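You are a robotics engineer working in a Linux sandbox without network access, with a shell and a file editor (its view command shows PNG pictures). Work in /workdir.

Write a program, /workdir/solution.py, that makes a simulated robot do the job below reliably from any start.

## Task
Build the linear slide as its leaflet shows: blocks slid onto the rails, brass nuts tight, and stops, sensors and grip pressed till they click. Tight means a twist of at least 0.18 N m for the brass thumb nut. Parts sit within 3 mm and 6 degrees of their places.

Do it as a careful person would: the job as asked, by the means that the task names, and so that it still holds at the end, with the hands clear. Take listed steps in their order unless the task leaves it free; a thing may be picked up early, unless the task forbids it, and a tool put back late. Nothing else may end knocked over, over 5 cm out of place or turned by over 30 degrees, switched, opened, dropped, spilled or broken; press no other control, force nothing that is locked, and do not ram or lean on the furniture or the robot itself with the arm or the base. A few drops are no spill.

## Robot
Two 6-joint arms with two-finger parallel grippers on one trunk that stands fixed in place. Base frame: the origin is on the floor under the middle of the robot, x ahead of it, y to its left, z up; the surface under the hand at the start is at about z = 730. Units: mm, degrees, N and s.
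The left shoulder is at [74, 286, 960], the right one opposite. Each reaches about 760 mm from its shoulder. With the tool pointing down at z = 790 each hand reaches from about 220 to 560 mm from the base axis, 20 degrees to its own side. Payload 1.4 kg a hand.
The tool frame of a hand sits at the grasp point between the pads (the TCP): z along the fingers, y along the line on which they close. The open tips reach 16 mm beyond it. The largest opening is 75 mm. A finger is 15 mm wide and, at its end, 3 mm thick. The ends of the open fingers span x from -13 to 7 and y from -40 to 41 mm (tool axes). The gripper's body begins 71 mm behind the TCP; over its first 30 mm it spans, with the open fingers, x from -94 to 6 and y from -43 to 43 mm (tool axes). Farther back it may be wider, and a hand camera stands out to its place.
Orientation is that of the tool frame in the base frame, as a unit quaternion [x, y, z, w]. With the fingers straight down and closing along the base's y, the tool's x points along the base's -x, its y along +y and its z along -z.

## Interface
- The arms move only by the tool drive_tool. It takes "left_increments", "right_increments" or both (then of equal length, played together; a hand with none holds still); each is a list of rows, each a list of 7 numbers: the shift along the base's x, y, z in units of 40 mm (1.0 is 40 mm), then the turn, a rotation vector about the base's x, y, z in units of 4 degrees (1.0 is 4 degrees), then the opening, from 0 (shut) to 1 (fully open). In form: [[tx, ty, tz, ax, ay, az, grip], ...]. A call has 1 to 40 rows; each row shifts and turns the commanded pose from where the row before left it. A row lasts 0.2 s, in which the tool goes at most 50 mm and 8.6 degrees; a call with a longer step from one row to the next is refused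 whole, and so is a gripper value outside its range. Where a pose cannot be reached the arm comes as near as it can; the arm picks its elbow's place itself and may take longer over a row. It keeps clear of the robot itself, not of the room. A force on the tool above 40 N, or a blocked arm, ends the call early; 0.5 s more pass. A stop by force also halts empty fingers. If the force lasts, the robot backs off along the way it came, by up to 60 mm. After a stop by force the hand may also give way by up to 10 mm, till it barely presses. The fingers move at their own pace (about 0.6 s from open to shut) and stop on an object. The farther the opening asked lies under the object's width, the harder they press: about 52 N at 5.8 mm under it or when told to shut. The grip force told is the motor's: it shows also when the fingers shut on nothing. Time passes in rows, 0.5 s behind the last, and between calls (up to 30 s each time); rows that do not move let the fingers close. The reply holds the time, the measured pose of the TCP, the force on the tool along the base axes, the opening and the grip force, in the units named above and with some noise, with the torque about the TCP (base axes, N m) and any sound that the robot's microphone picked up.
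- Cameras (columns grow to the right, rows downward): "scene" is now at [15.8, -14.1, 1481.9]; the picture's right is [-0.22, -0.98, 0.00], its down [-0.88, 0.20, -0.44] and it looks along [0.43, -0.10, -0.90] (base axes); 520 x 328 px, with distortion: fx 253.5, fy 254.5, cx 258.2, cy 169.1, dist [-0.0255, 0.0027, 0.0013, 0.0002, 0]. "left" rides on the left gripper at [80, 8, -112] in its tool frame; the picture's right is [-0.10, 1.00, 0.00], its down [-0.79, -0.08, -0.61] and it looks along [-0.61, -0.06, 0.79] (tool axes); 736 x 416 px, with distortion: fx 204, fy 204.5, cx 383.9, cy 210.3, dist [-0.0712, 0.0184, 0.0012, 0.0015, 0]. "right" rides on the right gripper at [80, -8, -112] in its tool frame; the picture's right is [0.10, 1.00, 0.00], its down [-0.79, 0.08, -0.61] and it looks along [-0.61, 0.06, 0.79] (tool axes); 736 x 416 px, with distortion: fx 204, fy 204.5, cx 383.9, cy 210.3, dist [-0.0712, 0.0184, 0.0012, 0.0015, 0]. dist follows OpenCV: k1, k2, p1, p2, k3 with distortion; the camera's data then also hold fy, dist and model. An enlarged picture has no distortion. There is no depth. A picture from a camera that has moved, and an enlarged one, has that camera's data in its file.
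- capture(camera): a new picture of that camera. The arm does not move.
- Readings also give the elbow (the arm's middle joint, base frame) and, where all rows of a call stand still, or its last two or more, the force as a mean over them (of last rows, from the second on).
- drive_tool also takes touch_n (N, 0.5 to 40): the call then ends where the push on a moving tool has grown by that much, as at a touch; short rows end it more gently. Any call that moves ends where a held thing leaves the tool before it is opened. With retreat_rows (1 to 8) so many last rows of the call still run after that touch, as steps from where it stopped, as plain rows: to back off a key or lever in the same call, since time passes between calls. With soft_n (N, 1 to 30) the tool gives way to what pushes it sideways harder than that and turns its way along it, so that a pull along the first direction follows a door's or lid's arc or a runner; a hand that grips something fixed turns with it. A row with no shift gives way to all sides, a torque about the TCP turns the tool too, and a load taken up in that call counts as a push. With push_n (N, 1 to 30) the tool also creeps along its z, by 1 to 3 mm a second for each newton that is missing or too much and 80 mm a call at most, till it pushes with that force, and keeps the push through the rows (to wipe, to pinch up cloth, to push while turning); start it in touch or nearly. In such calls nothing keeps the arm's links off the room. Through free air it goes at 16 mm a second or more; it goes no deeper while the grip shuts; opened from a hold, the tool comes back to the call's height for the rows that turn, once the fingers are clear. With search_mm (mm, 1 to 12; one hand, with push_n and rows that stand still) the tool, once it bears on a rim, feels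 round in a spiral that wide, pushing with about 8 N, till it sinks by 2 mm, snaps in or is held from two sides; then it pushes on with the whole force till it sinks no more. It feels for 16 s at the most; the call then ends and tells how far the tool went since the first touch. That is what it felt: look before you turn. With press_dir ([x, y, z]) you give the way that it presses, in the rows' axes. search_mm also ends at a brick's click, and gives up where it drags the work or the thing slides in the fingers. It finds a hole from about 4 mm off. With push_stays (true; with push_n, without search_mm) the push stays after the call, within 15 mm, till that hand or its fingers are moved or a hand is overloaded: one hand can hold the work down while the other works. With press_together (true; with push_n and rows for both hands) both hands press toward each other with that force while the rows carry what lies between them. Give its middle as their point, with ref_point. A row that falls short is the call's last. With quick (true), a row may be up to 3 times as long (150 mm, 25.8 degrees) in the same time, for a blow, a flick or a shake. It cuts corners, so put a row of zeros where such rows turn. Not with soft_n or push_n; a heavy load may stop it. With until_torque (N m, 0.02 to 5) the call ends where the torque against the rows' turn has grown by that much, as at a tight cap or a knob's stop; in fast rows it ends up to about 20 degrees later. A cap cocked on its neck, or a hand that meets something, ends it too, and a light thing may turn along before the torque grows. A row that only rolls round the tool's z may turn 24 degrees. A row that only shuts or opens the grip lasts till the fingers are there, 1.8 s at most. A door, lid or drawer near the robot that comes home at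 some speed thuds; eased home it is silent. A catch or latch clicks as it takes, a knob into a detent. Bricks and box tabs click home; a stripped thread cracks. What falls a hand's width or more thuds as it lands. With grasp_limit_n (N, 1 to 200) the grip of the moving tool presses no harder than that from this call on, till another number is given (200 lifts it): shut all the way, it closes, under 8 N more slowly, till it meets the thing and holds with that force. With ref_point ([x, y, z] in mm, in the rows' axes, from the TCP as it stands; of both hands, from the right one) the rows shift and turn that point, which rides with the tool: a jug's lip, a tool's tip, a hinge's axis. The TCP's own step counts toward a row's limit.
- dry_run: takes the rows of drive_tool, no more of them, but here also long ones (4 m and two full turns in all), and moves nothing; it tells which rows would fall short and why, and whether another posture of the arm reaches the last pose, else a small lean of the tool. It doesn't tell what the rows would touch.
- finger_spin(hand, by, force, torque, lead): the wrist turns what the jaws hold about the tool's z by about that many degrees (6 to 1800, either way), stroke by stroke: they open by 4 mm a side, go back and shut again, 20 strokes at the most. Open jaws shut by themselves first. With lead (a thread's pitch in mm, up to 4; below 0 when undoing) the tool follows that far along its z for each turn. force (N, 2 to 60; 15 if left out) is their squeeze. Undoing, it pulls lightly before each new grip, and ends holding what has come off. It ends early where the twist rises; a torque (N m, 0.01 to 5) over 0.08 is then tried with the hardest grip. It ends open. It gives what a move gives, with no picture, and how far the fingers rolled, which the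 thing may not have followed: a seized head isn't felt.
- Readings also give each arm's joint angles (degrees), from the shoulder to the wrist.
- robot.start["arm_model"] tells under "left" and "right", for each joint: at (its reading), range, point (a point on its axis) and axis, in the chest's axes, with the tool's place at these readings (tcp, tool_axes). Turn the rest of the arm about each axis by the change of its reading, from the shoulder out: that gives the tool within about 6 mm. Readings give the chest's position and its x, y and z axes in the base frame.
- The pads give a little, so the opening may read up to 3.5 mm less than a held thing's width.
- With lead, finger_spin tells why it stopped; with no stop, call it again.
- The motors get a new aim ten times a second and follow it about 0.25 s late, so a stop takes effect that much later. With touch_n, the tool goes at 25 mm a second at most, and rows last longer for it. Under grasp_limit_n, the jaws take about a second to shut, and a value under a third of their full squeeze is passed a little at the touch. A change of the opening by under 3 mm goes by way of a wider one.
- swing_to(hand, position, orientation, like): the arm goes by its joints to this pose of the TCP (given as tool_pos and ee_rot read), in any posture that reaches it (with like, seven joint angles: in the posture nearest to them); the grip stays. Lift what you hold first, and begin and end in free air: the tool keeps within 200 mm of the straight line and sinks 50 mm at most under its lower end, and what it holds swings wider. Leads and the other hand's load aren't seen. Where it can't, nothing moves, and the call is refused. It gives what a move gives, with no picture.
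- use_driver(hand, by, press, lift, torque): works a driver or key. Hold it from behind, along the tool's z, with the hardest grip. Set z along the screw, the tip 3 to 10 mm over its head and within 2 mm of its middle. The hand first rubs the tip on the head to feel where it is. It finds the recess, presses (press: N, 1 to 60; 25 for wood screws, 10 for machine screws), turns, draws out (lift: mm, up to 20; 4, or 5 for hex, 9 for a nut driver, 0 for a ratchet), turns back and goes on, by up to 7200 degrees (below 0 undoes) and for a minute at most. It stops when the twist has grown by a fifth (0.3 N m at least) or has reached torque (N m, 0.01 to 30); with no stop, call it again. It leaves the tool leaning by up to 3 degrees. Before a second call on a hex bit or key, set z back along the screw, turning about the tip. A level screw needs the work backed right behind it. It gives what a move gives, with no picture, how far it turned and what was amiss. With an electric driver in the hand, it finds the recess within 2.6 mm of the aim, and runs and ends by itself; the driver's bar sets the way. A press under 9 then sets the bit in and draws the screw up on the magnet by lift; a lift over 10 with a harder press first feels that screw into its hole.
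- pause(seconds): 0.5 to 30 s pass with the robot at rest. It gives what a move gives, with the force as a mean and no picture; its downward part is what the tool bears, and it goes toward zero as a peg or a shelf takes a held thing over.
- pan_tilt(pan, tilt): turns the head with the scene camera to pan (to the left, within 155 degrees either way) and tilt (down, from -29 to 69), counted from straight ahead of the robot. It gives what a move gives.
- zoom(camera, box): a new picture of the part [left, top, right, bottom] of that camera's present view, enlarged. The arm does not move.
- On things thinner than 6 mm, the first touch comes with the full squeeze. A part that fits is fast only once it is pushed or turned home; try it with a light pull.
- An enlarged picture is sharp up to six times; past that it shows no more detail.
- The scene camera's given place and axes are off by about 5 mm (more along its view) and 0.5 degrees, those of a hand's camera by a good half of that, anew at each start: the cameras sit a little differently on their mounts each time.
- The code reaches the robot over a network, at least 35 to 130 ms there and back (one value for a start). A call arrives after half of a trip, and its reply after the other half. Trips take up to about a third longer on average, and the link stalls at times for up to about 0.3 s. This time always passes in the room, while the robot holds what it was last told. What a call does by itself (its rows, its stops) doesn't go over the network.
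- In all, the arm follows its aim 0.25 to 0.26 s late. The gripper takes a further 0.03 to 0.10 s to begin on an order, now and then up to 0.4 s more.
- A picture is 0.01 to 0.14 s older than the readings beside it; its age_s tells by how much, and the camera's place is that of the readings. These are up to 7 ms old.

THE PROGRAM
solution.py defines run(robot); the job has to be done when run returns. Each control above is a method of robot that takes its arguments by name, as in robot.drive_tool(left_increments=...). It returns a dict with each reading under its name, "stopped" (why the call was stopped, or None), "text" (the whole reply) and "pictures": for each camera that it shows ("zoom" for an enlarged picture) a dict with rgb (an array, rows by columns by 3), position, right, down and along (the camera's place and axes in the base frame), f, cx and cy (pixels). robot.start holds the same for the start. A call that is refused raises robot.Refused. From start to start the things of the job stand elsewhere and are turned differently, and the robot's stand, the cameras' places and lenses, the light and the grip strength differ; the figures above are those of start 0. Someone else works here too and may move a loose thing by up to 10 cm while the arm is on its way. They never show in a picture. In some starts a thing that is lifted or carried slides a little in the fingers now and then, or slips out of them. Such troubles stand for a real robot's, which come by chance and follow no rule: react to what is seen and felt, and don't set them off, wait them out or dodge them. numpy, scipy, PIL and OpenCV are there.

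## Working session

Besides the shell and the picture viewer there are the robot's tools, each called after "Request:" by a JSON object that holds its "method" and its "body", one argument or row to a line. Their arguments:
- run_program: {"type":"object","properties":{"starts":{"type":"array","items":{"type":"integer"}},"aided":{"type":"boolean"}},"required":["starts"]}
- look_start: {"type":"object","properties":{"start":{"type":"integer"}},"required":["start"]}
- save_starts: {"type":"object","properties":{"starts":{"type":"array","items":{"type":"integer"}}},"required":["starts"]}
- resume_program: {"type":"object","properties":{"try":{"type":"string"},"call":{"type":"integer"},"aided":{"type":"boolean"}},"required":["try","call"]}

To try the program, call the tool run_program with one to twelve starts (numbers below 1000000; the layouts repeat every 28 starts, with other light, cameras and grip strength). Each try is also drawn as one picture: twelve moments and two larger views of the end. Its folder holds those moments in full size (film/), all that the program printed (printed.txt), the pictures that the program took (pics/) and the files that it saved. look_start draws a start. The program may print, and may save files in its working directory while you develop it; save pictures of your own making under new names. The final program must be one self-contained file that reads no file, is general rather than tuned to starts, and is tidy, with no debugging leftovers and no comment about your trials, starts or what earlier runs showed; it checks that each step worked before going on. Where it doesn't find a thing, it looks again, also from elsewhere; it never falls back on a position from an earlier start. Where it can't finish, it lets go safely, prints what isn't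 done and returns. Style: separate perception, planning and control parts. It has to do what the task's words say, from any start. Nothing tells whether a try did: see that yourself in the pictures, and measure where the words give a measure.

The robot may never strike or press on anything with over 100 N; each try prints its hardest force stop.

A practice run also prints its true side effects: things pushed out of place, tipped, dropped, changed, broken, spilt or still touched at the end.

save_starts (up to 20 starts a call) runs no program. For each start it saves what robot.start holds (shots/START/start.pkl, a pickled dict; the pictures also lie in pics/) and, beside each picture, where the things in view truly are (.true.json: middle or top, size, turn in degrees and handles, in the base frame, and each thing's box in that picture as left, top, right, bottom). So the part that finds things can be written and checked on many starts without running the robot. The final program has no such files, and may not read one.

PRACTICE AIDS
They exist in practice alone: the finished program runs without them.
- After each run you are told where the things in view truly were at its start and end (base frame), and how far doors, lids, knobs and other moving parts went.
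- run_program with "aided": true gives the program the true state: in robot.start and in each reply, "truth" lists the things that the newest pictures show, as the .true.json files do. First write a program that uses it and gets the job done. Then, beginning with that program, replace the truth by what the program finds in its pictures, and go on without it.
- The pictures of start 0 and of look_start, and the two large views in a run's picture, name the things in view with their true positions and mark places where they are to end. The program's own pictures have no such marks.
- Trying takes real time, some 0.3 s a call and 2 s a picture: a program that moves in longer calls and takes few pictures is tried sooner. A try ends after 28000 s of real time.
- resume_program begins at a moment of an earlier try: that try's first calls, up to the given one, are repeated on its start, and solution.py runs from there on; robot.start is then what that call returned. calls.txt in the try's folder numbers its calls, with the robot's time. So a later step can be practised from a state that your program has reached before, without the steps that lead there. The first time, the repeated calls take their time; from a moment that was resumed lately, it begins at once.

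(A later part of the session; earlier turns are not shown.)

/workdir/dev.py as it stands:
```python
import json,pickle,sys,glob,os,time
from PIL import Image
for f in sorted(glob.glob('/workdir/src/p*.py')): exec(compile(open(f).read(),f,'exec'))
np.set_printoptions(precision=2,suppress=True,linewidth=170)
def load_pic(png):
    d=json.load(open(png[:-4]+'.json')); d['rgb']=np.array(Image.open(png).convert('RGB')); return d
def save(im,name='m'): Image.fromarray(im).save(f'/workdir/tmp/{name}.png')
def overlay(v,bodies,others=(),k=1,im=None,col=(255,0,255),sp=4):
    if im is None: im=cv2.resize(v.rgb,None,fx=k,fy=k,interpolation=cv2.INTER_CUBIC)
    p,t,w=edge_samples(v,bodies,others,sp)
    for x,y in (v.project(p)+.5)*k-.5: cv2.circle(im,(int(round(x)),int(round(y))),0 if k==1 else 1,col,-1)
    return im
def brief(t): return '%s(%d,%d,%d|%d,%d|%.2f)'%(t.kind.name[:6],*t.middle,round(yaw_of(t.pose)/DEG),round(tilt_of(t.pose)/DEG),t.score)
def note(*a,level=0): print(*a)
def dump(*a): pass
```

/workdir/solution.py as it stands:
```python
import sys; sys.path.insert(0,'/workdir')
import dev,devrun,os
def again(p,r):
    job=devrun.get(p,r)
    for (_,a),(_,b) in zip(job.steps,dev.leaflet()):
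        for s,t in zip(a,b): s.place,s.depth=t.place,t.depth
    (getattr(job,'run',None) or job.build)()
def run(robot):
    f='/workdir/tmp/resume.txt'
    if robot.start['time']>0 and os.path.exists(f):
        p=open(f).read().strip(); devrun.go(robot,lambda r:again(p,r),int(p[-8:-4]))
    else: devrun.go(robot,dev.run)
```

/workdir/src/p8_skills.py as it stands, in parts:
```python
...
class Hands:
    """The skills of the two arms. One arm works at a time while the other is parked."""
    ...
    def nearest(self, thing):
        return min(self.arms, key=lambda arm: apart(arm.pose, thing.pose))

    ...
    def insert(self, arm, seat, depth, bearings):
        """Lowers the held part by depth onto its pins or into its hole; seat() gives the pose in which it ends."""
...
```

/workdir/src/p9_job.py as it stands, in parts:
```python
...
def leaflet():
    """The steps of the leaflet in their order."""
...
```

```bash
cd /workdir && cat src/p7_plan.py
```

```text
# ---------------------------------------------------------------------------------------------------
# Planning
# ---------------------------------------------------------------------------------------------------

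LEANS = np.arange(-180, 180, 5) * DEG
HEADINGS = np.arange(-180, 180, 15) * DEG
REGRASP_COST = 5.0


def lack(value, liked, least):
    """0 for a value that is at least as large as liked, rising to 1 at the least one allowed, and endless below."""
    return np.where(value < least, np.inf, np.clip((liked - value) / (liked - least), 0, 1) ** 2)


@functools.lru_cache(None)
def grasps_of(kind):
    """A kind's holds from all their sides, and for each the tool's poses in the part's frame at all leans."""
    sides = [(hold, heading * DEG) for hold in kind.holds
             for heading in (range(0, 180, 15) if hold.round_about else
                             range(90 * (hold.axis == "x"), 360 if kind.folds else 180, 180))]
    tools = [[pose(hold.centre, tool_rotation(heading, lean)) @ pose(-PINCH) for lean in LEANS]
             for hold, heading in sides]
    return [hold for hold, _ in sides], np.array(tools)


def alike(kind, at):
    """The poses in which a part looks as it does in the given one."""
    if kind.folds:
        spins = np.arange(kind.folds) * 2 * math.pi / kind.folds
    elif abs(at[2, 2]) > 0.97:
        spins = HEADINGS
    else:
        spins = math.atan2(at[2, 1], at[2, 0]) + np.array([0, math.pi])
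    return np.array([at @ pose(R=rot_z(spin)) for spin in spins])


def stroke_costs(costs, axis):
    """From the costs at all headings, those of clockwise strokes from there over 1, 2, 3 ... steps."""
    worst = np.maximum.accumulate([np.roll(costs, steps, axis) for steps in range(15)])
    return np.array([worst[steps] + 24 / steps - 2 for steps in range(1, 15)])


class Station:
    """A pose at which a part is taken or left, with the cost of each grasp there by arm, side and lean."""

    def __init__(self, planner, kind, at, role, part=None):
        self.role, self.poses = role, alike(kind, at)
        holds, self.grasps = grasps_of(kind)
        things = [*planner.world.things(part), Thing(kind, at)]
        things[-1].fitted = True
        costs = np.full((len(planner.arms), len(holds), len(self.poses), len(LEANS)), np.inf)
        for side, hold in enumerate(holds):
            tools = self.poses[:, None] @ self.grasps[side]
            usable = (tools[..., 2, 2] < -0.42) & (np.abs(tools[..., 2, 1]) < 0.26)
            opening = hold.width + (4 if role == "site" else 8)
            for a, arm in enumerate(planner.arms):
                costs[a, side][usable] = planner.cost(arm, tools[usable], opening, things) + hold.cost / 2
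        if role == "site" and kind is NUT:
            costs = stroke_costs(costs, 2).min(0)
        self.choice, self.taking = costs.argmin(2), costs.min(2)
        self.tips = np.arange(-4, 5) if role == "ground" and kind.size < 65 else np.zeros(1, int)
        tipped = np.array([np.roll(self.taking, -tip, -1) + 0.15 * tip ** 2 for tip in self.tips])
        self.tip, self.leaving = self.tips[tipped.argmin(0)], tipped.min(0)

    def left_at(self, index):
        """The pose in which a grasp leaves the part; on the ground it may be tipped a little."""
        a, side, lean = index
        level = (lean + self.tip[index]) % len(LEANS)
        return self.poses[self.choice[a, side, level]] @ self.grasps[side, level] @ inv(self.grasps[side, lean])


class Leg:
    """One carry of a part: to its site, to a hole of the holder, or to the ground."""

    def __init__(self, planner, part, start, end, onward):
        costs = start.taking + end.leaving + onward
        index = np.unravel_index(costs.argmin(), costs.shape)
        self.part, self.arm, self.cost, self.role = part, planner.arms[index[0]], costs[index], end.role
        self.hold, self.grasp = grasps_of(part.kind)[0][index[1]], start.grasps[index[1:]]
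        self.start, self.end = start.poses[start.choice[index]], end.left_at(index)


class Planner:
    def __init__(self, world, arms):
        self.world, self.arms = world, arms

    def effort(self, arm, tools):
        """How awkward poses are for an arm."""
        offsets, cost = arm.calibration.state[Calibration.OFFSET], 0
        for rise in (40, 0):
            q, spare = arm.kinematics.inverse(arm.calibration.unplaced(raised(tools, rise)))
            room = arm.kinematics.room(q - offsets) / DEG
            cost = np.maximum(cost, 4 * lack(spare, 35, 3) + 4 * lack(room, 20, 4))
        lever = tools[:, :2, :3] @ (PINCH - (-44, 0, -166))
        return cost + np.sum(lever ** 2, -1) / 90 ** 2 + (q[:, 4] / 1.3) ** 2 + (q[:, 5] / 3) ** 2

    def cost(self, arm, tools, opening, things):
        """How awkward and how cramped poses of a gripper are; endless where they cannot be had."""
        cost, balls, robot = self.effort(arm, tools), gripper_balls(round(opening)), self.world.robot
        cost += 2 * lack((apply_all(tools, balls[:, :3])[..., 2] - balls[:, 3]).min(1) - MAT_Z, 4, 1)
        for thing in (robot, *things):
            near = np.flatnonzero(np.isfinite(cost))
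            near = near[thing.gaps(tools[near], COARSE_BALLS) < opening / 2]
            if len(near):
                firm = thing.fitted or thing.kind in (BED, HOLDER)
                cost[near] += 3 * lack(thing.gaps(tools[near], balls), *((4, 0.3) if firm else (12, 1.5)))
            if thing is robot and len(near):
                read = np.array([arm.kinematics.forward(q) for q in arm.calibration.rough_joints(tools[near])])
                cost[near] += 4 * lack(robot.gaps(read, guard_balls(opening)), 16, 2)
        return cost

    def opening(self, tool, width, part):
        """The opening that leaves most room both to a part of this width and to what is around it."""
        def room(gap):
            balls = gripper_balls(round(width + 2 * gap))
            return gap / 50 + min(gap, *(thing.gaps(tool[None], balls)[0] for thing in things))

        low = apply(tool, TIP)[2] - 1
        things = [self.world.robot] + [thing for thing in self.world.things(part)
                                       if thing.top > low and thing.kind is not BED]
        gaps = (4, 5) if self.world.robot.gaps(tool[None], guard_balls(width))[0] < 30 else (2, 3, 4, 6, 9)
        return min(width + 2 * max(gaps, key=room), FULL_OPENING)

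    def free_spots(self, kind):
        """Places on the mat with room around them, spread out, and those that both arms reach well first."""
        world, spots = self.world, []
        grid = np.array([(x, y, MAT_Z + 8) for x in range(260, 600, 20) for y in range(-400, 401, 20)], float)
        room = np.min([thing.distance(grid) for thing in world.things()] + [[world.on_mat(p) + 15 for p in grid]], 0)
        room -= min(kind.size / 2, 70)
        far = np.hypot(grid[:, 0] - 300, grid[:, 1] * 0.7) / 8 - np.minimum(room, 50)
        for i in np.argsort(far):
            if room[i] > 15 and all(norm(grid[i] - spot) > 110 for spot in spots):
                spots.append(grid[i])
        return spots[:5]

    def stopovers(self, kind):
        """Stations at which a part can be left in order to take it anew."""
        world, stations = self.world, []
        rests = kind.rests[:3]
        if kind is STOP:
            rests = rests[1:]
            for x in HOLDER_HOLES if world.holder is not None else ():
                at = world.holder.pose @ pose((x, 0, HOLDER_TOP - PIN_LENGTH))
                if all(part.distance(apply(at, kind.middle)) > 20 for part in world.loose()):
                    stations.append(Station(self, kind, at, "holder"))
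        if kind is not STOP and all(tilt_of(part.pose) < 0.5 for part in world.loose(kind)):
            rests = rests[:1]
        outline = np.c_[kind.shape.edges[::15, :3], np.zeros(len(kind.shape.edges[::15]))]
        for spot, rest in itertools.product(self.free_spots(kind), rests):
            period = 360 if abs(rest[2, 2]) < 0.9 else 360 // kind.folds if kind.folds else 1
            for yaw in range(0, period, 30):
                at = flat_pose(spot[0], spot[1], MAT_Z, yaw * DEG) @ rest
                if all(thing.gaps(at[None], outline)[0] > 10 for thing in world.things()):
                    stations.append(Station(self, kind, at, "ground"))
        return stations

    def next_leg(self, parts, site):
        """The first carry of the cheapest way to bring one of the parts to a pose, or None."""
        kind = parts[0].kind
        starts = [(part, Station(self, kind, part.pose, "start", part)) for part in parts]
        ends = {Station(self, kind, site, "site", parts[0] if len(parts) == 1 else None): 0.0}

        def cheapest():
            return min((Leg(self, part, start, end, onward) for part, start in starts for end, onward in ends.items()),
                       key=lambda leg: leg.cost)

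        if cheapest().cost > REGRASP_COST + 2:
            stopovers = self.stopovers(kind)
            for _ in range(3):
                onward = np.min([end.leaving + cost for end, cost in ends.items()], 0)
                ends.update({station: (station.taking + onward).min() + REGRASP_COST for station in stopovers})
        leg = cheapest()
        return leg if np.isfinite(leg.cost) else None

    def resting_place(self, arm):
        """A pose on the free mat in which an arm can leave what it holds."""
        part, others = arm.held, self.world.things(arm.held)
        poses = np.array([flat_pose(spot[0], spot[1], 0, heading) @ pose(R=part.pose[:3, :3])
                          for spot in required(self.free_spots(part.kind), "find a free place") for heading in HEADINGS])
        poses[:, 2, 3] = MAT_Z - apply(poses[0], part.shape.corners)[:, 2].min()
        cost = self.cost(arm, poses @ inv(arm.in_hand), arm.width + 8, others)
        outline = np.c_[part.shape.edges[::15, :3], np.zeros(len(part.shape.edges[::15]))]
        cost += lack(np.min([thing.gaps(poses, outline) for thing in others], 0), 20, 5)
        required(np.isfinite(cost.min()), "reach a free place")
        return poses[cost.argmin()]

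    def best_pose(self, tools, opening, things, extra=0.0, limit=np.inf):
        """The cheapest arm and pose, or None. An extra cost may be given for each arm and pose."""
        costs = np.array([self.cost(arm, tools, opening, things) for arm in self.arms]) + extra
        a, i = np.unravel_index(costs.argmin(), costs.shape)
        return (self.arms[a], tools[i]) if costs[a, i] < limit else None

    def pusher(self, part, shift, opening, depths):
        """An arm and a pose with the fingertips behind a part, so deep below its top, from which to push it."""
        way, body = unit(shift), Thing(part.kind, part.pose)
        body.fitted = True
        rear = part.middle + UP * part.kind.volumes[0][5]
        while body.distance(rear - 2 * UP) < 0:
            rear = rear - way / 2
        along, others = math.atan2(way[1], way[0]), self.world.things(part)
        spots = [(back, depth) for back in (6, 9, 13, 18, 24) for depth in depths]
        tips = np.array([pose(rear - way * back - UP * depth) for back, depth in spots])
        for rolls, limit in (((0,), 6), ((0, -0.2, 0.2, -0.4, 0.4), np.inf)):
            turns = np.array(list(itertools.product(HEADINGS, LEANS[29:49:2], rolls)))
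            grasps = np.array([pose(R=tool_rotation(along + heading, lean, roll)) for heading, lean, roll in turns])
            tools = (tips[:, None] @ grasps @ pose(-TIP)).reshape(-1, 4, 4)
            askew = (np.abs(np.sin(turns[:, 0])) + np.abs(turns[:, 2])) * opening / 8 + 4 * np.abs(turns[:, 2])
            extra = (np.dot(spots, (1, -3))[:, None] / 8 + askew + np.abs(np.sin(2 * turns[:, 0])) / 2).ravel()
            ends = np.array([self.cost(arm, shifted(tools, shift), opening, others) for arm in self.arms])
            best = self.best_pose(tools, opening, [*others, body], ends + extra, limit)
            if best:
                return best
        return None

    def rake(self, part):
        """A push (shift, opening, depths) that brings a part from where it cannot be taken to where it can, or None."""
        kind, others, options = part.kind, self.world.things(part), []
        outline = np.c_[kind.shape.corners, np.zeros(len(kind.shape.corners))]
        opening = 45 if kind.size > 100 else 9
        for heading, length in itertools.product(HEADINGS[::6 if kind.size > 100 else 2], (30, 55)):
            shift = rot_z(yaw_of(part.pose) + heading)[:, 0] * length
            poses = np.array([shifted(raised(part.pose, 2), shift * share) for share in (0, 0.1, 0.25, 0.5, 0.75, 1)])
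            gaps = np.array([thing.gaps(poses, outline) for thing in others])
            if np.all(gaps.min(1) > np.minimum(gaps[:, 0], 4) - 0.5) and self.world.on_mat(part.middle + shift) > 0:
                options.append((Station(self, kind, poses[-1], "start", part).taking.min() + length / 60, shift))
        for cost, shift in sorted(options, key=lambda option: option[0]):
            if np.isfinite(cost) and self.pusher(part, shift, opening, (4, 7, 10)):
                return shift, opening, (4, 7, 10)
        return None

    def toucher(self, point, without):
        """An arm and a pose that bring the shut fingertips to a point."""
        tools = np.array([pose(point, tool_rotation(heading, lean)) @ pose(-TIP)
                          for heading in HEADINGS for lean in LEANS[30:48]])
        return self.best_pose(tools, 0, self.world.things(without))

    def stroke(self, nut, arm=None):
        """An arm, a pose and an angle for turning a nut clockwise; from where it stands if an arm is given."""
        hold, options = NUT.holds[0], []
        centre, things = apply(nut.pose, hold.centre), self.world.things(nut)
        tools = [pose(centre, tool_rotation(0, lean)) @ pose(-PINCH) for lean in LEANS[37:48]]
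        for turner, tool in itertools.product(self.arms, tools) if arm is None else [(arm, arm.pose)]:
            around = np.array([turned(tool, UP * spin, centre) for spin in HEADINGS + math.pi])
            costs = self.cost(turner, around, hold.width + 8, things)
            costs = stroke_costs(costs, 0) if arm is None else stroke_costs(np.r_[0, costs[1:]], 0)[:, :1]
            steps, first = np.unravel_index(costs.argmin(), costs.shape)
            options.append((costs.min(), turner, around[first], (steps + 1) * 15 * DEG))
        cost, *best = min(options, key=lambda option: option[0])
        return best if np.isfinite(cost) else None

    def route(self, arm, goal, opening):
        """A joint path that goes up, over everything and down to a goal."""
        world, calibration = self.world, arm.calibration
        opening = max(opening, arm.width)
        balls = gripper_balls(round(opening))
        if arm.held is not None:
            load = apply(arm.in_hand, np.vstack([arm.held.shape.edges[::12, :3], arm.held.shape.corners[::2]]))
            balls = np.vstack([balls, np.c_[load, np.zeros(len(load))]])

        def lifted(T, height):
            return raised(T, max(MAT_Z + height - (apply(T, balls[:, :3])[:, 2] - balls[:, 3]).min(), 0))

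        best = (np.inf, None)
        for height, bow in itertools.product((30, 45, 60, 80, 100, 130, 180), (0, 70, -60, 140)):
            cost = height / 40 + abs(bow) / 40
            if cost >= best[0]:
                continue
            first, last = (calibration.joints(lifted(T, height)) for T in (arm.pose, goal))
            shares = np.linspace(0, 1, int(np.abs((last - first) / (1, 1, 1, 2, 2, 3)).max() / (2 * DEG)) + 3)
            tools = [calibration.pose(first + share * (last - first)) for share in shares]
            inward = [unit((arm.kinematics.base - T[:3, 3]) * (1, 1, 0)) * bow for T in tools]
            tools = np.array([lifted(shifted(T, by * math.sin(share * math.pi)), height)
                              for T, by, share in zip(tools, inward, shares)])
            joints = calibration.rough_joints(tools)
            gaps = [thing.gaps(tools, balls).min() for thing in (world.robot, *world.things(arm.held))]
            gaps.append(world.robot.gaps(np.array([arm.kinematics.forward(q) for q in joints]),
                                         guard_balls(opening)).min() + 8)
            gaps.append(3 * arm.kinematics.room(joints).min() / DEG + 9)
            cost += np.sum(np.clip(18 - np.array(gaps), 0, None) ** 2) / 30
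            if cost < best[0]:
                best = (cost, tools)
        tools = best[1]
        note("route", "%.1f" % best[0], "z %.0f" % tools[:, 2, 3].max(), level=int(best[0] < 6))  # dev
        return arm.line(tools[0]) + [calibration.joints(T) for T in tools[1:]] + arm.line(goal, tools[-1])
```

```bash
cd /workdir && cat src/p8_skills.py
```

```text
# ---------------------------------------------------------------------------------------------------
# Control: handling parts
# ---------------------------------------------------------------------------------------------------

NUT_OPENING = 36.0


class Hands:
    """The skills of the two arms. One arm works at a time while the other is parked."""

    def __init__(self, robot, world, eyes):
        self.world, self.eyes = world, eyes
        self.arms = [Arm(robot, hand) for hand in HANDS]
        self.planner = Planner(world, self.arms)

    def nearest(self, thing):
        return min(self.arms, key=lambda arm: apart(arm.pose, thing.pose))

    def park(self, arm):
        goal = pose((200, arm.side * 550, 1000), tool_rotation(arm.side * 30 * DEG))
        if apart(arm.pose, goal) > 60:
            arm.follow(self.planner.route(arm, goal, arm.width), pace=45)

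    def travel(self, arm, goal, opening=None):
        for other in self.arms:
            if other is not arm:
                self.park(other)
        arm.follow(self.planner.route(arm, goal, opening or 0), pace=28 if arm.held else 42, opening=opening)

    def lift_off(self, arm, part):
        arm.glide(raised(arm.pose, max(part.top + 12 - apply(arm.pose, TIP)[2], 12)), free=False)

    def pick(self, leg):
        arm, part = leg.arm, leg.part
        part.pose = leg.start
        opening = self.planner.opening(part.pose @ leg.grasp, leg.hold.width, part)
        rise = part.top - apply(part.pose @ leg.grasp, TIP)[2] + 6
        self.travel(arm, raised(part.pose @ leg.grasp, rise + 24), opening)
        for height, across, level in ((rise, 1.8, 4), (0, 1.0, 1.5)):
            if not self.eyes.spot(arm, part) or apart(part.pose, leg.start) > 12:
                raise Lost(part, "is not where it was seen")
            arm.settle(raised(part.pose @ leg.grasp, height), across, level)
        if self.eyes.spot(arm, part):
            arm.settle(part.pose @ leg.grasp, 1.0, 1.8)
        arm.set_fingers(0)
        note(" closed", arm.width, leg.hold.width)  # dev
        if not max(leg.hold.width - 5, 1.5) < arm.width < leg.hold.width + 2.5:
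            arm.set_fingers(opening)
            self.lift_off(arm, part)
            raise Lost(part, "was not caught between the fingers")
        planned = inv(leg.grasp)
        offset = twist_between(pose(PINCH), inv(arm.pose) @ part.pose @ leg.grasp @ pose(PINCH))
        arm.held, arm.in_hand = part, motion_about(PINCH, offset * (1, 0, 1, 0, 1, 0)) @ planned
        arm.glide(raised(arm.pose, 28), free=False)

    def let_go(self, arm):
        part, arm.held = arm.held, None
        arm.set_fingers(self.planner.opening(arm.pose, arm.width + 1, part))
        self.lift_off(arm, part)

    def offer(self, arm, mouth, bearings, fine=True):
        """Holds the part just over the pose that mouth() gives, so that it will sink right onto it."""
        part = arm.held

        def over(height):
            way = arm.sinking_way(arm.in_hand[:3, 3])
            return shifted(mouth(), way * height / way[2]) @ inv(arm.in_hand)

        def look():
            view = self.eyes.look(arm, mouth()[:3, 3], 90 + part.kind.size * 0.6)
            if not (bearings(arm, view) & self.eyes.see_held(arm, view)):
                view = self.eyes.look(arm)
                bearings(arm, view)
                self.eyes.see_held(arm, view)

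        high = raised(mouth() @ inv(arm.in_hand), 20)
        if apart(arm.pose, high) < 25 and norm(twist_between(arm.pose, high)[3:]) < 20 * DEG:
            arm.glide(high, free=False)
        else:
            self.travel(arm, high)
        look()
        arm.glide(over(6))
        if not fine:
            return
        look()
        reach = part.kind.size * 0.3 * bool(part.kind.folds)
        for _ in range(12):
            at = arm.in_hand[:3, 3]
            way, miss = arm.sinking_way(at), twist_between(part.pose, mouth())
            height, across = -miss[2], norm(miss[:3] - way * miss[2] / way[2])
            note(" offer", miss[:3], miss[3:] / DEG, "across %.2f" % across)  # dev
            if across > 6 or norm(miss[3:5]) * max(part.kind.size, 80) > 4.5:
                arm.glide(over(8), free=False)
            elif not 1.5 < height < 9:
                arm.trim(arm.shoulder_step(height - 4.5))
            elif across + abs(miss[5]) * reach > 0.55 + reach / 200:
                arm.trim(arm.wrist_step(miss, at, way, reach > 0))
            else:
                break

    def set_down(self, arm, at, fine=False):
        """Puts the held part down on the level ground under a pose."""
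        part = arm.held
        at = raised(at, self.world.ground(at[:3, 3]) - apply(at, part.shape.corners)[:, 2].min())
        self.offer(arm, lambda: at, self.eyes.see_slide, fine)
        arm.dip(part.pose[2, 3] - at[2, 3] + 2)
        note(" down", twist_between(at, part.pose)[:3])  # dev
        self.let_go(arm)
        part.pose = settled(part, self.world)

    def insert(self, arm, seat, depth, bearings):
        """Lowers the held part by depth onto its pins or into its hole; seat() gives the pose in which it ends."""
        part = arm.held

        def left():
            return part.pose[2, 3] - seat()[2, 3]

        for _ in range(5):
            self.offer(arm, lambda: raised(seat(), depth), bearings)
            arm.clicked = False
            arm.dip(left() - depth + 5)
            note(" dipped", twist_between(raised(seat(), depth), part.pose)[:3])  # dev
            arm.glide(raised(arm.pose, -left() - 1), pace=6.0, free=False)
            for aside in ((0, 0), (1.6, 0), (-1.6, 0), (0, 1.3), (0, -1.3), (3, 0), (-3, 0)):
                if left() < depth - 1.5:
                    break
                note(" rub", twist_between(raised(seat(), depth), part.pose)[:3] @ rot_z(heading_of(arm.pose)), aside)  # dev
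                miss = twist_between(part.pose, shifted(seat(), rot_z(heading_of(arm.pose))[:, :2] @ aside))
                arm.trim(arm.wrist_step(miss, arm.in_hand[:3, 3], UP, bool(part.kind.folds)), loaded=True)
            if part.kind is NUT:
                self.turn(arm, part, arm.pose, 0, required(self.planner.stroke(part, arm), "start the nut")[2], 3)
            for wiggle in (0, 2):
                note(" sunk", twist_between(seat(), part.pose)[:3], wiggle)  # dev
                if arm.clicked or not 2 < left() < depth - 1.5:
                    break
                arm.press(6, wiggle * DEG)
            view = self.eyes.look(arm, part.pose[:3, 3], 90 + part.kind.size * 0.6)
            bearings(arm, view)
            self.eyes.see_held(arm, view)
            miss = twist_between(seat(), part.pose)
            note(" in", miss[:3], miss[3:] / DEG)  # dev
            if arm.clicked or (miss[2] < max(depth - 5, depth / 2) and norm(miss[:2]) < 4.5 and tilt_of(part.pose) < 0.15):
                return
            arm.glide(raised(arm.pose, depth - miss[2] + 10), free=False)
        raise Trouble(f"the {part.kind.name} does not go in")

    def click(self, arm):
        """Presses harder and harder until a click is heard."""
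        for force in (10, 15, 20):
            if not arm.clicked:
                arm.press(force)
                note(" pressed", force, arm.clicked, apply(arm.pose, PINCH))  # dev
        return arm.clicked

    def press_home(self, part, height):
        """Presses with the shut fingertips on a part that stands too high; gives the arm and whether it clicked."""
        top = np.r_[part.middle[:2], part.top + height]
        arm, tool = required(self.planner.toucher(top + 3 * UP, part), f"press on the {part.kind.name}")
        self.travel(arm, raised(tool, 18), 0)
        self.eyes.see_slide(arm, self.eyes.look(arm, top, 140))
        arm.settle(tool, 1.5, 2.5)
        arm.clicked = False
        arm.dip(apply(arm.pose, TIP)[2] - top[2] + 1)
        clicked = self.click(arm)
        self.lift_off(arm, part)
        return arm, clicked

    def push(self, part, shift, opening, depths, see, fine=False):
        """Pushes a part along with the fingertips; see(arm) looks where it is."""
        arm, tool = required(self.planner.pusher(part, shift, opening, depths), f"push the {part.kind.name}")
        behind, goal, way = inv(part.pose) @ tool, part.middle + shift, unit(shift)
        self.travel(arm, raised(tool, part.top + 15 - apply(tool, TIP)[2]), opening)
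        if not see(arm):
            raise Lost(part, "is not where it was seen")
        arm.settle(raised(part.pose @ behind, max(depths) + 3), 2, 4)
        arm.settle(part.pose @ behind, 1.5, 1.5)

        def gap():
            steps = np.arange(-160, 40, 0.5)
            tools = np.array([shifted(arm.pose, way * step) for step in steps])
            return steps[np.argmax(part.gaps(tools, gripper_balls(round(arm.width))) < 0)]

        arm.glide(shifted(part.pose @ behind, way * (max(gap(), 0) + (goal - part.middle) @ way)), pace=8.0, free=False)
        part.pose = shifted(part.pose, -way * min(gap(), 0))
        note(" pushed", goal - part.middle, "tip z", apply(arm.pose, TIP)[2] - part.pose[2, 3])  # dev
        for _ in range(12 if fine else 0):
            by = (goal - part.middle) @ way if see(arm) else 0
            if not 0.5 < by < 20:
                break
            by, before = by * 0.85, apply(arm.pose, TIP)
            arm.trim(arm.wrist_step(np.r_[way * by, 0, 0, 0], TIP, UP, False), loaded=True)
            part.pose = shifted(part.pose, way * max((apply(arm.pose, TIP) - before) @ way, 0))
        arm.glide(shifted(arm.pose, 6 * UP - 6 * way), free=False)
        self.lift_off(arm, part)
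        if not see(arm):
            raise Lost(part, "did not go where it was pushed")
        return arm

    def square_up(self, arm):
        """Pushes the carriage to the middle of each rail, so that the table stands square to them."""
        world, eyes = self.world, self.eyes
        table, bed = world.fitted(TABLE)[0], world.bed.pose

        def off_middle(block):
            side = math.copysign(RAIL_Y, apply(inv(table.pose), block.middle)[1])
            return apply(inv(bed) @ table.pose, (0, side, 0))[0]

        def see(looker):
            seen = eyes.see_slide(looker, eyes.look(looker, table.middle, 190))
            note(" square", [round(off_middle(b), 1) for b in world.fitted(BLOCK)])  # dev
            return seen

        see(arm)
        for _ in range(4):
            by = -max(map(off_middle, world.fitted(BLOCK)), key=abs)
            if abs(by) < 1.0:
                break
            nuts = [nut for nut in world.fitted(NUT) if off_middle(nut) == -by]
            nuts = [nut for nut in sorted(nuts, key=lambda nut: world.along(nut) * by)
                    if self.planner.pusher(nut, bed[:3, 0] * by, 0, (7,))]
            if nuts:
                arm = self.push(nuts[0], bed[:3, 0] * by, 0, (7,), see, fine=True)

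    def turn(self, arm, nut, tool, start, end, force=0.0):
        """Swings the tool round a nut between two clockwise angles from a pose, while it presses down."""
        arc = [turned(tool, -UP * angle, nut.middle) for angle in np.linspace(start, end, 25)[1:]]
        arm.follow([arm.calibration.joints(T) for T in arc], 18, free=False, force=-UP * force)

    def reach_for(self, nut):
        """Brings a hand over a nut; gives the arm, its grasp at the start of a stroke, and the stroke's angle."""
        arm, tool, sweep = required(self.planner.stroke(nut), "turn the nut")
        note("strokes", arm.hand, -math.asin(tool[2, 0]) / DEG, heading_of(tool) / DEG, sweep / DEG)  # dev
        self.travel(arm, raised(tool, 22), NUT_OPENING)
        return arm, inv(nut.pose) @ tool, sweep

    def run_down(self, nut):
        """Turns a nut down to the table with a light grip."""
        arm, grasp, sweep = self.reach_for(nut)
        left = self.eyes.turn_left(arm, nut)
        while left > 45 * DEG:
            count = math.ceil(left / sweep)
            angle = left / count
            for _ in range(min(max(count - 2, 2), 5, count)):
                arm.settle(nut.pose @ grasp, 2.5, 2.5)
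                arm.set_fingers(0, grasp_limit_n=15)
                self.turn(arm, nut, nut.pose @ grasp, 0, angle, 0.5)
                nut.pose = raised(nut.pose, -PITCH * angle / (2 * math.pi))
                arm.set_fingers(NUT_OPENING, grasp_limit_n=200)
                self.turn(arm, nut, nut.pose @ grasp, angle, 0)
            before, left = left, self.eyes.turn_left(arm, nut)
            if left > before - angle / 2:
                break
        self.lift_off(arm, nut)
        required(left < 2 * math.pi, "run the nut down")
        return arm

    def tighten(self, nut):
        """Turns a nut on in small steps with a firm grip until it is tight."""
        arm, grasp, sweep = self.reach_for(nut)
        most = 0.0
        for _ in range(math.ceil(500 * DEG / sweep)):
            self.eyes.turn_left(arm, nut)
            arm.settle(nut.pose @ grasp, 1.2, 1.8)
            arm.set_fingers(0, grasp_limit_n=200)
            angle, twist = 0.0, most
            while angle < sweep - 6 * DEG and most < TWIST_AIM and (most < TWIST_LEAST or twist > most - 0.04):
                step = (12 if twist < 0.14 else 5) * DEG
                self.turn(arm, nut, nut.pose @ grasp, angle, angle + step)
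                angle, twist = angle + step, arm.twist() * (arm.width > 22)
                most = max(most, twist)
                note(" turned %.0f twist %.2f" % (angle / DEG, twist), arm.width, apply(arm.pose, PINCH) - nut.pose[:3, 3], arm.robot.last[arm.hand + "_grip_force"])  # dev
            arm.set_fingers(NUT_OPENING)
            if most > TWIST_LEAST:
                break
            self.turn(arm, nut, nut.pose @ grasp, angle, 0)
        self.lift_off(arm, nut)
        required(most > TWIST_LEAST, "tighten the nut")
        return arm

    def stand_clear(self):
        """After a trouble: lifts the hands from the work, and puts down what they hold."""
        for arm in self.arms:
            if arm.held is None and arm.opening < arm.width - 1.5:
                arm.set_fingers(arm.width + 7, grasp_limit_n=200)
            if apply(arm.pose, TIP)[2] < MAT_Z + 110:
                arm.glide(raised(arm.pose, 40), pace=20, free=False)
            if arm.held is not None:
                self.set_down(arm, self.planner.resting_place(arm))
```

```bash
cd /workdir && cat src/p9_job.py; cat L; cat ed.py
```

```text
# ---------------------------------------------------------------------------------------------------
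# The job
# ---------------------------------------------------------------------------------------------------

CLICKING = (STOP, GRIP, BLUE, YELLOW)


class Site:
    """The place of a part in the bed's frame, and how far the part is lowered onto what holds it there."""

    def __init__(self, kind, x, y, z, depth):
        self.kind, self.place, self.depth = kind, np.array([x, y, z]), depth
        self.empty()

    def empty(self):
        self.part, self.filled, self.clicked, self.tight = None, False, False, False

    def pose(self, world):
        """The place as it is now: those on the carriage move with what they sit on."""
        at = world.bed.pose @ pose(self.place)
        under = world.fitted({TABLE: BLOCK, NUT: BLOCK, GRIP: TABLE}.get(self.kind, BED))
        if self.kind is NUT:
            under = [min(under, key=lambda block: apart(block.pose, at))]
        if under:
            at[:2, 3] = np.mean([part.middle[:2] for part in under], 0)
        return at


class Step:
    def __init__(self, name, *sites):
        self.name, self.sites, self.kind, self.done = name, sites, sites[0].kind, False

    def give_up(self, part):
        for site in self.sites:
            if site.part is part:
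                site.empty()


def leaflet():
    """The steps of the leaflet in their order."""
    table, stop = BED_TOP + RIDE + BLOCK_HEIGHT, BED_TOP + RAIL_HEIGHT - PIN_LENGTH
    return [Step("rails", *(Site(RAIL, 0, b * RAIL_Y, BED_TOP, 11) for b in SIGNS)),
            Step("blocks", *(Site(BLOCK, a * BLOCK_X, b * RAIL_Y, BED_TOP + RIDE, 0) for a, b in CORNERS)),
            Step("stops", *(Site(STOP, a * STOP_X, b * RAIL_Y, stop, PIN_LENGTH) for a, b in CORNERS)),
            Step("table", Site(TABLE, 0, 0, table, 20)),
            Step("nuts", *(Site(NUT, a * BLOCK_X, b * RAIL_Y, table + 13.6, 6.4) for a, b in CORNERS)),
            Step("grip", Site(GRIP, 0, 0, table + 23.5, 12.5)),
            Step("sensors", Site(BLUE, -50, 73, BED_TOP, 8), Site(YELLOW, 50, 73, BED_TOP, 8)),
            Step("scale bar", Site(BAR, 0, -73, BED_TOP, 11))]


class Job:
    def __init__(self, robot):
        self.robot, self.world = robot, World()
        self.eyes = Eyes(robot, self.world)
        self.hands = Hands(robot, self.world, self.eyes)
        self.steps = leaflet()

    def take_stock(self):
        """Finds the bed and the parts, and lets each hand take its bearings."""
        world, eyes, hands = self.world, self.eyes, self.hands
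        for arm in hands.arms:
            hands.park(arm)
            eyes.find_fingers(arm)
        for pan, tilt in ((0, 58), (0, 48), (20, 58), (-20, 58)):
            if world.bed is None:
                eyes.survey(pan, tilt)
        required(world.bed, "find the bed")
        for arm in hands.arms:
            for x, y, z, lean in ((280, 230, 900, -15), (330, 150, 920, 0), (380, 200, 880, 15)):
                hands.travel(arm, pose((x, y * arm.side, z), tool_rotation(0, lean * DEG)))
                if eyes.orient(arm):
                    break
            else:
                raise Trouble(f"the {arm.hand} hand's camera does not find the work")
            eyes.search(arm, eyes.look(arm))

    def look_for(self, kind):
        """Looks for missing parts of a kind from the head, and then from both hands along the mat."""
        world, hands = self.world, self.hands
        for arm in hands.arms:
            hands.park(arm)
        self.eyes.survey()
        for (x, y, lean), arm in itertools.product(((280, 230, -15), (280, 40, -15), (420, 330, 20), (400, 60, 10)),
                                                   hands.arms):
            if world.missing(kind):
                hands.travel(arm, pose((x, y * arm.side, 890), tool_rotation(0, lean * DEG)), FULL_OPENING)
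                self.eyes.search(arm, self.eyes.look(arm))

    def look_again(self, part):
        """Forgets a part that is not where it should be, and looks for it."""
        arm = self.hands.nearest(part)
        self.world.parts.remove(part)
        self.eyes.search(arm, self.eyes.look(arm, np.r_[part.middle[:2], MAT_Z + 10], 260))
        if self.world.missing(part.kind):
            self.look_for(part.kind)

    def bring(self, site):
        """Carries a part to its site, or on a leg of its way there."""
        world, hands, eyes = self.world, self.hands, self.eyes
        if not world.loose(site.kind):
            self.look_for(site.kind)
        parts = required(world.loose(site.kind), f"find a {site.kind.name}")
        goal = site.pose(world)
        if site.kind is BLOCK:
            goal = world.bed.pose @ pose((math.copysign(ENTRY_X, site.place[0]), site.place[1], BED_TOP))
        leg = hands.planner.next_leg(parts, goal)
        if leg is None:
            self.free_up(parts)
            return
        arm, part, turn = leg.arm, leg.part, inv(goal) @ leg.end
        note("LEG", brief(part), arm.hand, leg.role, "cost %.1f" % leg.cost, "hold", leg.hold.centre, leg.hold.axis, "head %.0f %.0f lean %.0f %.0f" % (*[heading_of(T @ leg.grasp) / DEG for T in (leg.start, leg.end)], *[-math.asin((T @ leg.grasp)[2, 0]) / DEG for T in (leg.start, leg.end)]), leg.end[:3, 3])  # dev
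        hands.pick(leg)
        if leg.role == "holder":
            hole = inv(world.holder.pose) @ leg.end
            hands.insert(arm, lambda: world.holder.pose @ hole, PIN_LENGTH, eyes.see_holder)
            hands.let_go(arm)
            part.pose = world.holder.pose @ hole
        elif leg.role == "ground" or site.kind is BLOCK:
            hands.set_down(arm, leg.end, fine=leg.role == "site")
        else:
            bearings = eyes.see_runners if site.kind in (TABLE, NUT) else eyes.see_slide
            hands.insert(arm, lambda: site.pose(world) @ turn, site.depth, bearings)
            site.clicked = site.kind in CLICKING and hands.click(arm)
            hands.let_go(arm)
            part.pose = site.pose(world)
        if leg.role == "site":
            site.part = part

    def free_up(self, parts):
        """Rakes one of the parts, none of which can be taken where it lies."""
        for part in sorted(parts, key=lambda part: -part.middle[0]):
            push = self.hands.planner.rake(part)
            note("RAKE", brief(part), push)  # dev
            if push:
                self.hands.push(part, *push, lambda arm: self.eyes.spot(arm, part))
                return
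        self.look_for(parts[0].kind)
        raise Trouble(f"found no way to bring the {parts[0].kind.name} to its place")

    def slide_on(self, site):
        """Pushes a block along its rail, from the rail's end, to its place."""
        world, eyes, block = self.world, self.eyes, site.part

        def see(arm):
            view = eyes.look(arm, block.middle, 150)
            eyes.see_runners(arm, view)
            seen = eyes.measure(arm, view, block, slack((6, 2, 1), (0.5, 1, 4), world.bed.pose))
            block.pose = block.pose if seen is None else seen
            note(" block", (inv(world.bed.pose) @ block.pose)[:3, 3], wrap(yaw_of(inv(world.bed.pose) @ block.pose), math.pi) / DEG)  # dev
            return seen is not None and abs(apply(inv(world.bed.pose), block.middle)[1] - site.place[1]) < 3.5

        for _ in range(3):
            self.hands.push(block, world.bed.pose[:3, 0] * (site.place[0] - world.along(block)), 0, (5.5,), see, True)
            if abs(site.place[0] - world.along(block)) < 15:
                block.pose = world.bed.pose @ pose((world.along(block), *site.place[1:]))
                return
        raise Lost(block, "does not run onto its rail")

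    def check_seat(self, site, arm):
        """Looks whether a part is down in its place, and presses it home if it is not or has not clicked."""
        part = site.part
        for presses_left in (2, 1, 0):
            height = self.eyes.height_of(arm, part)
            if height < 1.5 and (site.clicked or site.kind not in CLICKING or (height < 0.6 and not presses_left)):
                return
            if presses_left:
                arm, site.clicked = self.hands.press_home(part, height)
        raise Lost(part, "does not go home")

    def fasten(self, site):
        """Does what a part needs once it has been brought to its site, and checks that it sits there."""
        part = site.part
        if part.kind is BLOCK:
            self.slide_on(site)
        elif part.kind is NUT:
            part.fitted = True
            self.hands.run_down(part)
        else:
            self.check_seat(site, self.hands.nearest(part))
        site.filled = part.fitted = True

    def fit(self, site):
        if site.part is None:
            dump("state", self)  # dev
            note("SITE", site.kind.name, site.place)  # dev
            self.bring(site)
        if site.part is not None:
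            self.fasten(site)

    def line_up(self, sites):
        """Pushes on those blocks that stand short of their places, or were pushed back by their neighbours."""
        for site in 2 * sites:
            if abs(self.world.along(site.part)) > BLOCK_X + 0.8:
                site.filled = site.part.fitted = False
                self.fasten(site)

    def tighten(self, sites):
        self.hands.square_up(self.hands.nearest(self.world.bed))
        for site in sites:
            if not site.tight:
                self.hands.tighten(site.part)
                site.tight = True

    def advance(self, step):
        """Does the next thing that a step of the leaflet needs."""
        sites = sorted(step.sites, key=lambda site: -apply(self.world.bed.pose, site.place) @ (1, 0.01, 0))
        empty = [site for site in sites if not site.filled]
        if empty:
            self.fit(empty[0])
            return
        dump("state", self)  # dev
        if step.kind is BLOCK:
            self.line_up(sites)
        elif step.kind is NUT:
            self.tighten(sites)
        elif step.kind is GRIP:
            self.hands.square_up(self.hands.nearest(self.world.bed))
        step.done = True

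    def work_through(self, step):
        """Carries out a step, and picks up again after troubles."""
        lost, troubles = None, 0
        for _ in range(12 * len(step.sites) + 8):
            try:
                if lost is not None:
                    part, lost = lost, None
                    self.look_again(part)
                self.advance(step)
            except Trouble as trouble:
                note("TROUBLE", trouble)  # dev
                troubles += 1
                if troubles > 5 + 2 * len(step.sites):
                    raise
                if isinstance(trouble, Lost):
                    lost = trouble.part
                    step.give_up(lost)
                with contextlib.suppress(Stopped):
                    self.hands.stand_clear()
            if step.done:
                return
        raise Trouble(f"made no headway with the {step.name}")

    def build(self):
        if self.world.bed is None:
            self.take_stock()
        for step in self.steps:
            if not step.done:
                self.work_through(step)

    def withdraw(self):
        self.hands.stand_clear()
        for arm in self.hands.arms:
            self.hands.park(arm)

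    def run(self):
        for action in (self.build, self.withdraw):
            try:
                action()
            except (Trouble, self.robot.Refused) as trouble:
                print("Stopped:", trouble)
        undone = [step.name for step in self.steps if not step.done]
        print("Not done: " + ", ".join(undone) if undone else "The slide is built.")


def run(robot):
    Job(robot).run()
#!/bin/bash
# L run from to [pattern]
f=$(ls -d runs/$1)/log.txt
grep '^0|' $f | awk -F'[| ]' -v a=$2 -v b=$3 '$2>=a && $2<=b' | cut -c3- | grep -E "${4:-.}" | sed -E 's/ +/ /g; s/\[ /[/g; s/ \]/]/g; s/([0-9]\.[0-9])[0-9]([] ])/\1\2/3g'
import glob
def rep(old,new,count=1):
    hits=[f for f in sorted(glob.glob('/workdir/src/p*.py')) if old in open(f).read()]
    n=sum(open(f).read().count(old) for f in hits)
    if n!=count: print('!!! %d matches for: %s'%(n,old[:70])); return
    for f in hits: s=open(f).read(); open(f,'w').write(s.replace(old,new))
def cut(start,end,new):
    hits=[f for f in sorted(glob.glob('/workdir/src/p*.py')) if start in open(f).read()]
    assert len(hits)==1,(start,hits); s=open(hits[0]).read(); assert s.count(start)==1,start
    a=s.index(start); b=s.index(end,a+len(start)) if end else len(s); open(hits[0],'w').write(s[:a]+new+s[b:])
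```

```bash
cd /workdir && cat > build.py <<'E'
import glob,sys
out=''.join(l for f in sorted(glob.glob('/workdir/src/p*.py')) for l in open(f) if not l.rstrip().endswith('# dev'))
p=sys.argv[1] if len(sys.argv)>1 else '/workdir/tmp/final.py'
open(p,'w').write(out); compile(out,p,'exec')
print(p,len(out.splitlines()),'lines; too long:',[i+1 for i,l in enumerate(out.splitlines()) if len(l)>120])
E
python build.py
cat > sol_dev.py <<'E'
import sys; sys.path.insert(0,'/workdir')
import dev,devrun,os
def again(p,r):
    job=devrun.get(p,r)
    for a,b in zip(job.steps,dev.leaflet()):
        for s,t in zip(a.sites,b.sites): s.place,s.depth=t.place,t.depth
    job.run()
def run(robot):
    f='/workdir/tmp/resume.txt'
    if os.path.exists('/workdir/tmp/fast'):
        dev.Hands.run_down=dev.Hands.tighten=lambda s,nut:s.nearest(nut)
    if robot.start['time']>0 and os.path.exists(f):
        p=open(f).read().strip(); devrun.go(robot,lambda r:again(p,r),int(p[-8:-4]))
    else: devrun.go(robot,dev.run)
E
cp sol_dev.py solution.py; touch tmp/fast; rm -f tmp/resume.txt; df -h /workdir | tail -1; du -sh runs
```

```text
/workdir/tmp/final.py 2468 lines; too long: [349, 1407, 1824, 2065]
/dev/vda        252G  2.7G   79G   4% /
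1.1G	runs
```

Request:
{"method": "run_program", "body": {
  "starts": [0,1,3,4]
}}

```text
start 0: the program ran to its end; ended at 206 s after 203 calls; force stops 0; side effects: none; picture: runs/019_start0/film.png
truly, at the start (base frame, mm): slide bed middle [405.0, -22.0, 742.0], turned -90.0 degrees; slide rail middle [267.0, 9.0, 737.0], turned -92.0 degrees; slide rail middle [206.0, 18.0, 737.0], turned 88.0 degrees; runner block middle [544.0, -361.0, 751.0], turned -56.0 degrees; runner block middle [275.0, -369.0, 751.0], turned -86.0 degrees; runner block middle [516.0, -262.0, 751.0], turned -65.0 degrees; runner block middle [211.0, -414.0, 751.0], turned -8.0 degrees; slide table middle [407.0, 314.0, 748.0], turned 89.0 degrees; white scale bar middle [315.0, 252.0, 737.0], turned 82.0 degrees; brass thumb nut middle [186.0, -352.0, 737.0], turned 160.0 degrees; red end stop middle [205.0, -253.0, 742.0], turned -63.0 degrees; brass thumb nut middle [205.0, -158.0, 737.0], turned 125.0 degrees; red end stop middle [390.0, -335.0, 749.0], turned -37.0 degrees; brass thumb nut middle [219.0, -223.0, 737.0], turned 167.0 degrees; red end stop middle [207.0, -311.0, 749.0], turned -73.0 degrees; brass thumb nut middle [449.0, -298.0, 737.0], turned 144.0 degrees
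truly, at the end (base frame, mm): slide bed middle [405.0, -22.0, 742.0], turned -90.0 degrees; slide rail middle [441.0, -22.0, 751.0], turned -90.0 degrees; slide rail middle [206.0, 18.0, 737.0], turned 88.0 degrees; runner block middle [544.0, -361.0, 751.0], turned -56.0 degrees; runner block middle [275.0, -369.0, 751.0], turned -86.0 degrees; runner block middle [516.0, -262.0, 751.0], turned -65.0 degrees; runner block middle [211.0, -414.0, 751.0], turned -8.0 degrees; slide table middle [407.0, 314.0, 748.0], turned 89.0 degrees; white scale bar middle [315.0, 252.0, 737.0], turned 82.0 degrees; brass thumb nut middle [186.0, -352.0, 737.0], turned 160.0 degrees; red end stop middle [205.0, -253.0, 742.0], turned -63.0 degrees; brass thumb nut middle [205.0, -158.0, 737.0], turned 125.0 degrees; red end stop middle [390.0, -335.0, 749.0], turned -37.0 degrees; brass thumb nut middle [219.0, -223.0, 737.0], turned 167.0 degrees; red end stop middle [207.0, -311.0, 749.0], turned -73.0 degrees; brass thumb nut middle [449.0, -298.0, 737.0], turned 144.0 degrees
Stopped: the rail is not where it was seen
Not done: rails, blocks, stops, table, nuts, grip, sensors, scale bar
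calls 203 sim 206 real 191

start 1: the program ran to its end; ended at 146 s after 180 calls; force stops 0; side effects: none; picture: runs/019_start1/film.png
truly, at the start (base frame, mm): slide bed middle [405.0, 28.0, 742.0], turned -90.0 degrees; slide rail middle [179.0, 202.0, 737.0], turned -93.0 degrees; slide rail middle [219.0, 152.0, 737.0], turned -89.0 degrees; runner block middle [503.0, -176.0, 751.0], turned 175.0 degrees; runner block middle [588.0, -229.0, 751.0], turned -13.0 degrees; runner block middle [432.0, -207.0, 751.0], turned -75.0 degrees; runner block middle [198.0, -55.0, 751.0], turned 164.0 degrees; slide table middle [420.0, 346.0, 748.0], turned -80.0 degrees; white scale bar middle [322.0, 347.0, 737.0], turned -91.0 degrees; brass thumb nut middle [196.0, -378.0, 737.0], turned -75.0 degrees; red end stop middle [182.0, -213.0, 749.0], turned 132.0 degrees; brass thumb nut middle [265.0, -137.0, 737.0], turned -31.0 degrees; red end stop middle [414.0, -291.0, 749.0], turned 2.0 degrees; brass thumb nut middle [253.0, -268.0, 737.0], turned -107.0 degrees; red end stop middle [512.0, -259.0, 749.0], turned 156.0 degrees; brass thumb nut middle [273.0, -216.0, 737.0], turned -17.0 degrees
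truly, at the end (base frame, mm): slide bed middle [405.0, 28.0, 742.0], turned -90.0 degrees; slide rail middle [179.0, 202.0, 737.0], turned -93.0 degrees; slide rail middle [219.0, 152.0, 737.0], turned -89.0 degrees; runner block middle [503.0, -176.0, 751.0], turned 175.0 degrees; runner block middle [588.0, -229.0, 751.0], turned -13.0 degrees; runner block middle [432.0, -207.0, 751.0], turned -75.0 degrees; runner block middle [198.0, -55.0, 751.0], turned 164.0 degrees; slide table middle [420.0, 346.0, 748.0], turned -80.0 degrees; white scale bar middle [322.0, 347.0, 737.0], turned -91.0 degrees; brass thumb nut middle [196.0, -378.0, 737.0], turned -75.0 degrees; red end stop middle [182.0, -213.0, 749.0], turned 132.0 degrees; brass thumb nut middle [265.0, -137.0, 737.0], turned -31.0 degrees; red end stop middle [414.0, -291.0, 749.0], turned 2.0 degrees; brass thumb nut middle [253.0, -268.0, 737.0], turned -107.0 degrees; red end stop middle [512.0, -259.0, 749.0], turned 156.0 degrees; brass thumb nut middle [273.0, -216.0, 737.0], turned -17.0 degrees
Stopped: the rail is not where it was seen
Not done: rails, blocks, stops, table, nuts, grip, sensors, scale bar
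calls 180 sim 146 real 166

start 3: the program ran to its end; ended at 148 s after 127 calls; force stops 0; side effects: ls rail0 is still touched; picture: runs/019_start3/film.png
truly, at the start (base frame, mm): slide bed middle [505.0, 78.0, 742.0], turned -90.0 degrees; slide rail middle [379.0, 25.0, 737.0], turned -89.0 degrees; slide rail middle [310.0, 39.0, 737.0], turned -106.0 degrees; runner block middle [566.0, -180.0, 751.0], turned -83.0 degrees; runner block middle [723.0, -242.0, 751.0], turned -93.0 degrees; runner block middle [496.0, -133.0, 751.0], turned -95.0 degrees; runner block middle [628.0, -272.0, 751.0], turned -63.0 degrees; slide table middle [646.0, 382.0, 748.0], turned 39.0 degrees; white scale bar middle [422.0, 374.0, 737.0], turned 118.0 degrees; brass thumb nut middle [365.0, -130.0, 737.0], turned -23.0 degrees; red end stop middle [456.0, -299.0, 753.0], turned 45.0 degrees; brass thumb nut middle [374.0, -182.0, 737.0], turned 55.0 degrees; red end stop middle [328.0, -279.0, 749.0], turned 89.0 degrees; brass thumb nut middle [299.0, -191.0, 737.0], turned 109.0 degrees; red end stop middle [377.0, -249.0, 749.0], turned -156.0 degrees; brass thumb nut middle [656.0, -179.0, 737.0], turned 34.0 degrees
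truly, at the end (base frame, mm): slide bed middle [505.0, 78.0, 742.0], turned -90.0 degrees; slide rail middle [529.0, 87.0, 821.0], turned -90.0 degrees; slide rail middle [310.0, 39.0, 737.0], turned -106.0 degrees; runner block middle [566.0, -180.0, 751.0], turned -83.0 degrees; runner block middle [723.0, -242.0, 751.0], turned -93.0 degrees; runner block middle [496.0, -133.0, 751.0], turned -95.0 degrees; runner block middle [628.0, -272.0, 751.0], turned -63.0 degrees; slide table middle [646.0, 382.0, 748.0], turned 39.0 degrees; white scale bar middle [422.0, 374.0, 737.0], turned 118.0 degrees; brass thumb nut middle [365.0, -130.0, 737.0], turned -23.0 degrees; red end stop middle [456.0, -299.0, 753.0], turned 45.0 degrees; brass thumb nut middle [374.0, -182.0, 737.0], turned 55.0 degrees; red end stop middle [328.0, -279.0, 749.0], turned 89.0 degrees; brass thumb nut middle [299.0, -191.0, 737.0], turned 109.0 degrees; red end stop middle [377.0, -249.0, 749.0], turned -156.0 degrees; brass thumb nut middle [656.0, -179.0, 737.0], turned 34.0 degrees
Stopped: could not find a free place
Stopped: could not find a free place
Not done: rails, blocks, stops, table, nuts, grip, sensors, scale bar
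calls 127 sim 148 real 108

start 4: the program ran to its end; ended at 1014 s after 632 calls; force stops 0; side effects: none; picture: runs/019_start4/film.png
truly, at the start (base frame, mm): slide bed middle [455.0, 128.0, 742.0], turned -90.0 degrees; slide rail middle [311.0, 114.0, 737.0], turned -86.0 degrees; slide rail middle [270.0, 67.0, 737.0], turned -88.0 degrees; runner block middle [582.0, -94.0, 751.0], turned -89.0 degrees; runner block middle [546.0, -195.0, 751.0], turned -78.0 degrees; runner block middle [486.0, -100.0, 751.0], turned -158.0 degrees; runner block middle [476.0, -214.0, 751.0], turned -93.0 degrees; slide table middle [504.0, 375.0, 748.0], turned -7.0 degrees; white scale bar middle [330.0, 433.0, 737.0], turned 118.0 degrees; brass thumb nut middle [309.0, -141.0, 737.0], turned -179.0 degrees; red end stop middle [584.0, 35.0, 749.0], turned -87.0 degrees; brass thumb nut middle [328.0, -48.0, 737.0], turned -115.0 degrees; red end stop middle [358.0, -202.0, 753.0], turned 156.0 degrees; brass thumb nut middle [280.0, -70.0, 737.0], turned 96.0 degrees; red end stop middle [695.0, -201.0, 749.0], turned 65.0 degrees; brass thumb nut middle [279.0, -191.0, 737.0], turned -23.0 degrees
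truly, at the end (base frame, mm): slide bed middle [455.0, 128.0, 742.0], turned -90.0 degrees; slide rail middle [419.0, 128.0, 751.0], turned -90.0 degrees; slide rail middle [491.0, 127.0, 751.0], turned -90.0 degrees; runner block middle [547.0, 253.0, 760.0], turned -117.0 degrees; runner block middle [502.0, 245.0, 772.0], turned -113.0 degrees; runner block middle [580.0, 214.0, 747.0], turned -116.0 degrees; runner block middle [452.0, 310.0, 763.0], turned -79.0 degrees; slide table middle [504.0, 375.0, 748.0], turned -7.0 degrees; white scale bar middle [330.0, 433.0, 737.0], turned 118.0 degrees; brass thumb nut middle [309.0, -141.0, 737.0], turned -179.0 degrees; red end stop middle [584.0, 35.0, 749.0], turned -87.0 degrees; brass thumb nut middle [328.0, -48.0, 737.0], turned -115.0 degrees; red end stop middle [358.0, -202.0, 753.0], turned 156.0 degrees; brass thumb nut middle [280.0, -70.0, 737.0], turned 96.0 degrees; red end stop middle [695.0, -201.0, 749.0], turned 65.0 degrees; brass thumb nut middle [279.0, -191.0, 737.0], turned -23.0 degrees
Stopped: the block is not where it was seen
Not done: blocks, stops, table, nuts, grip, sensors, scale bar
calls 632 sim 1014 real 660
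```

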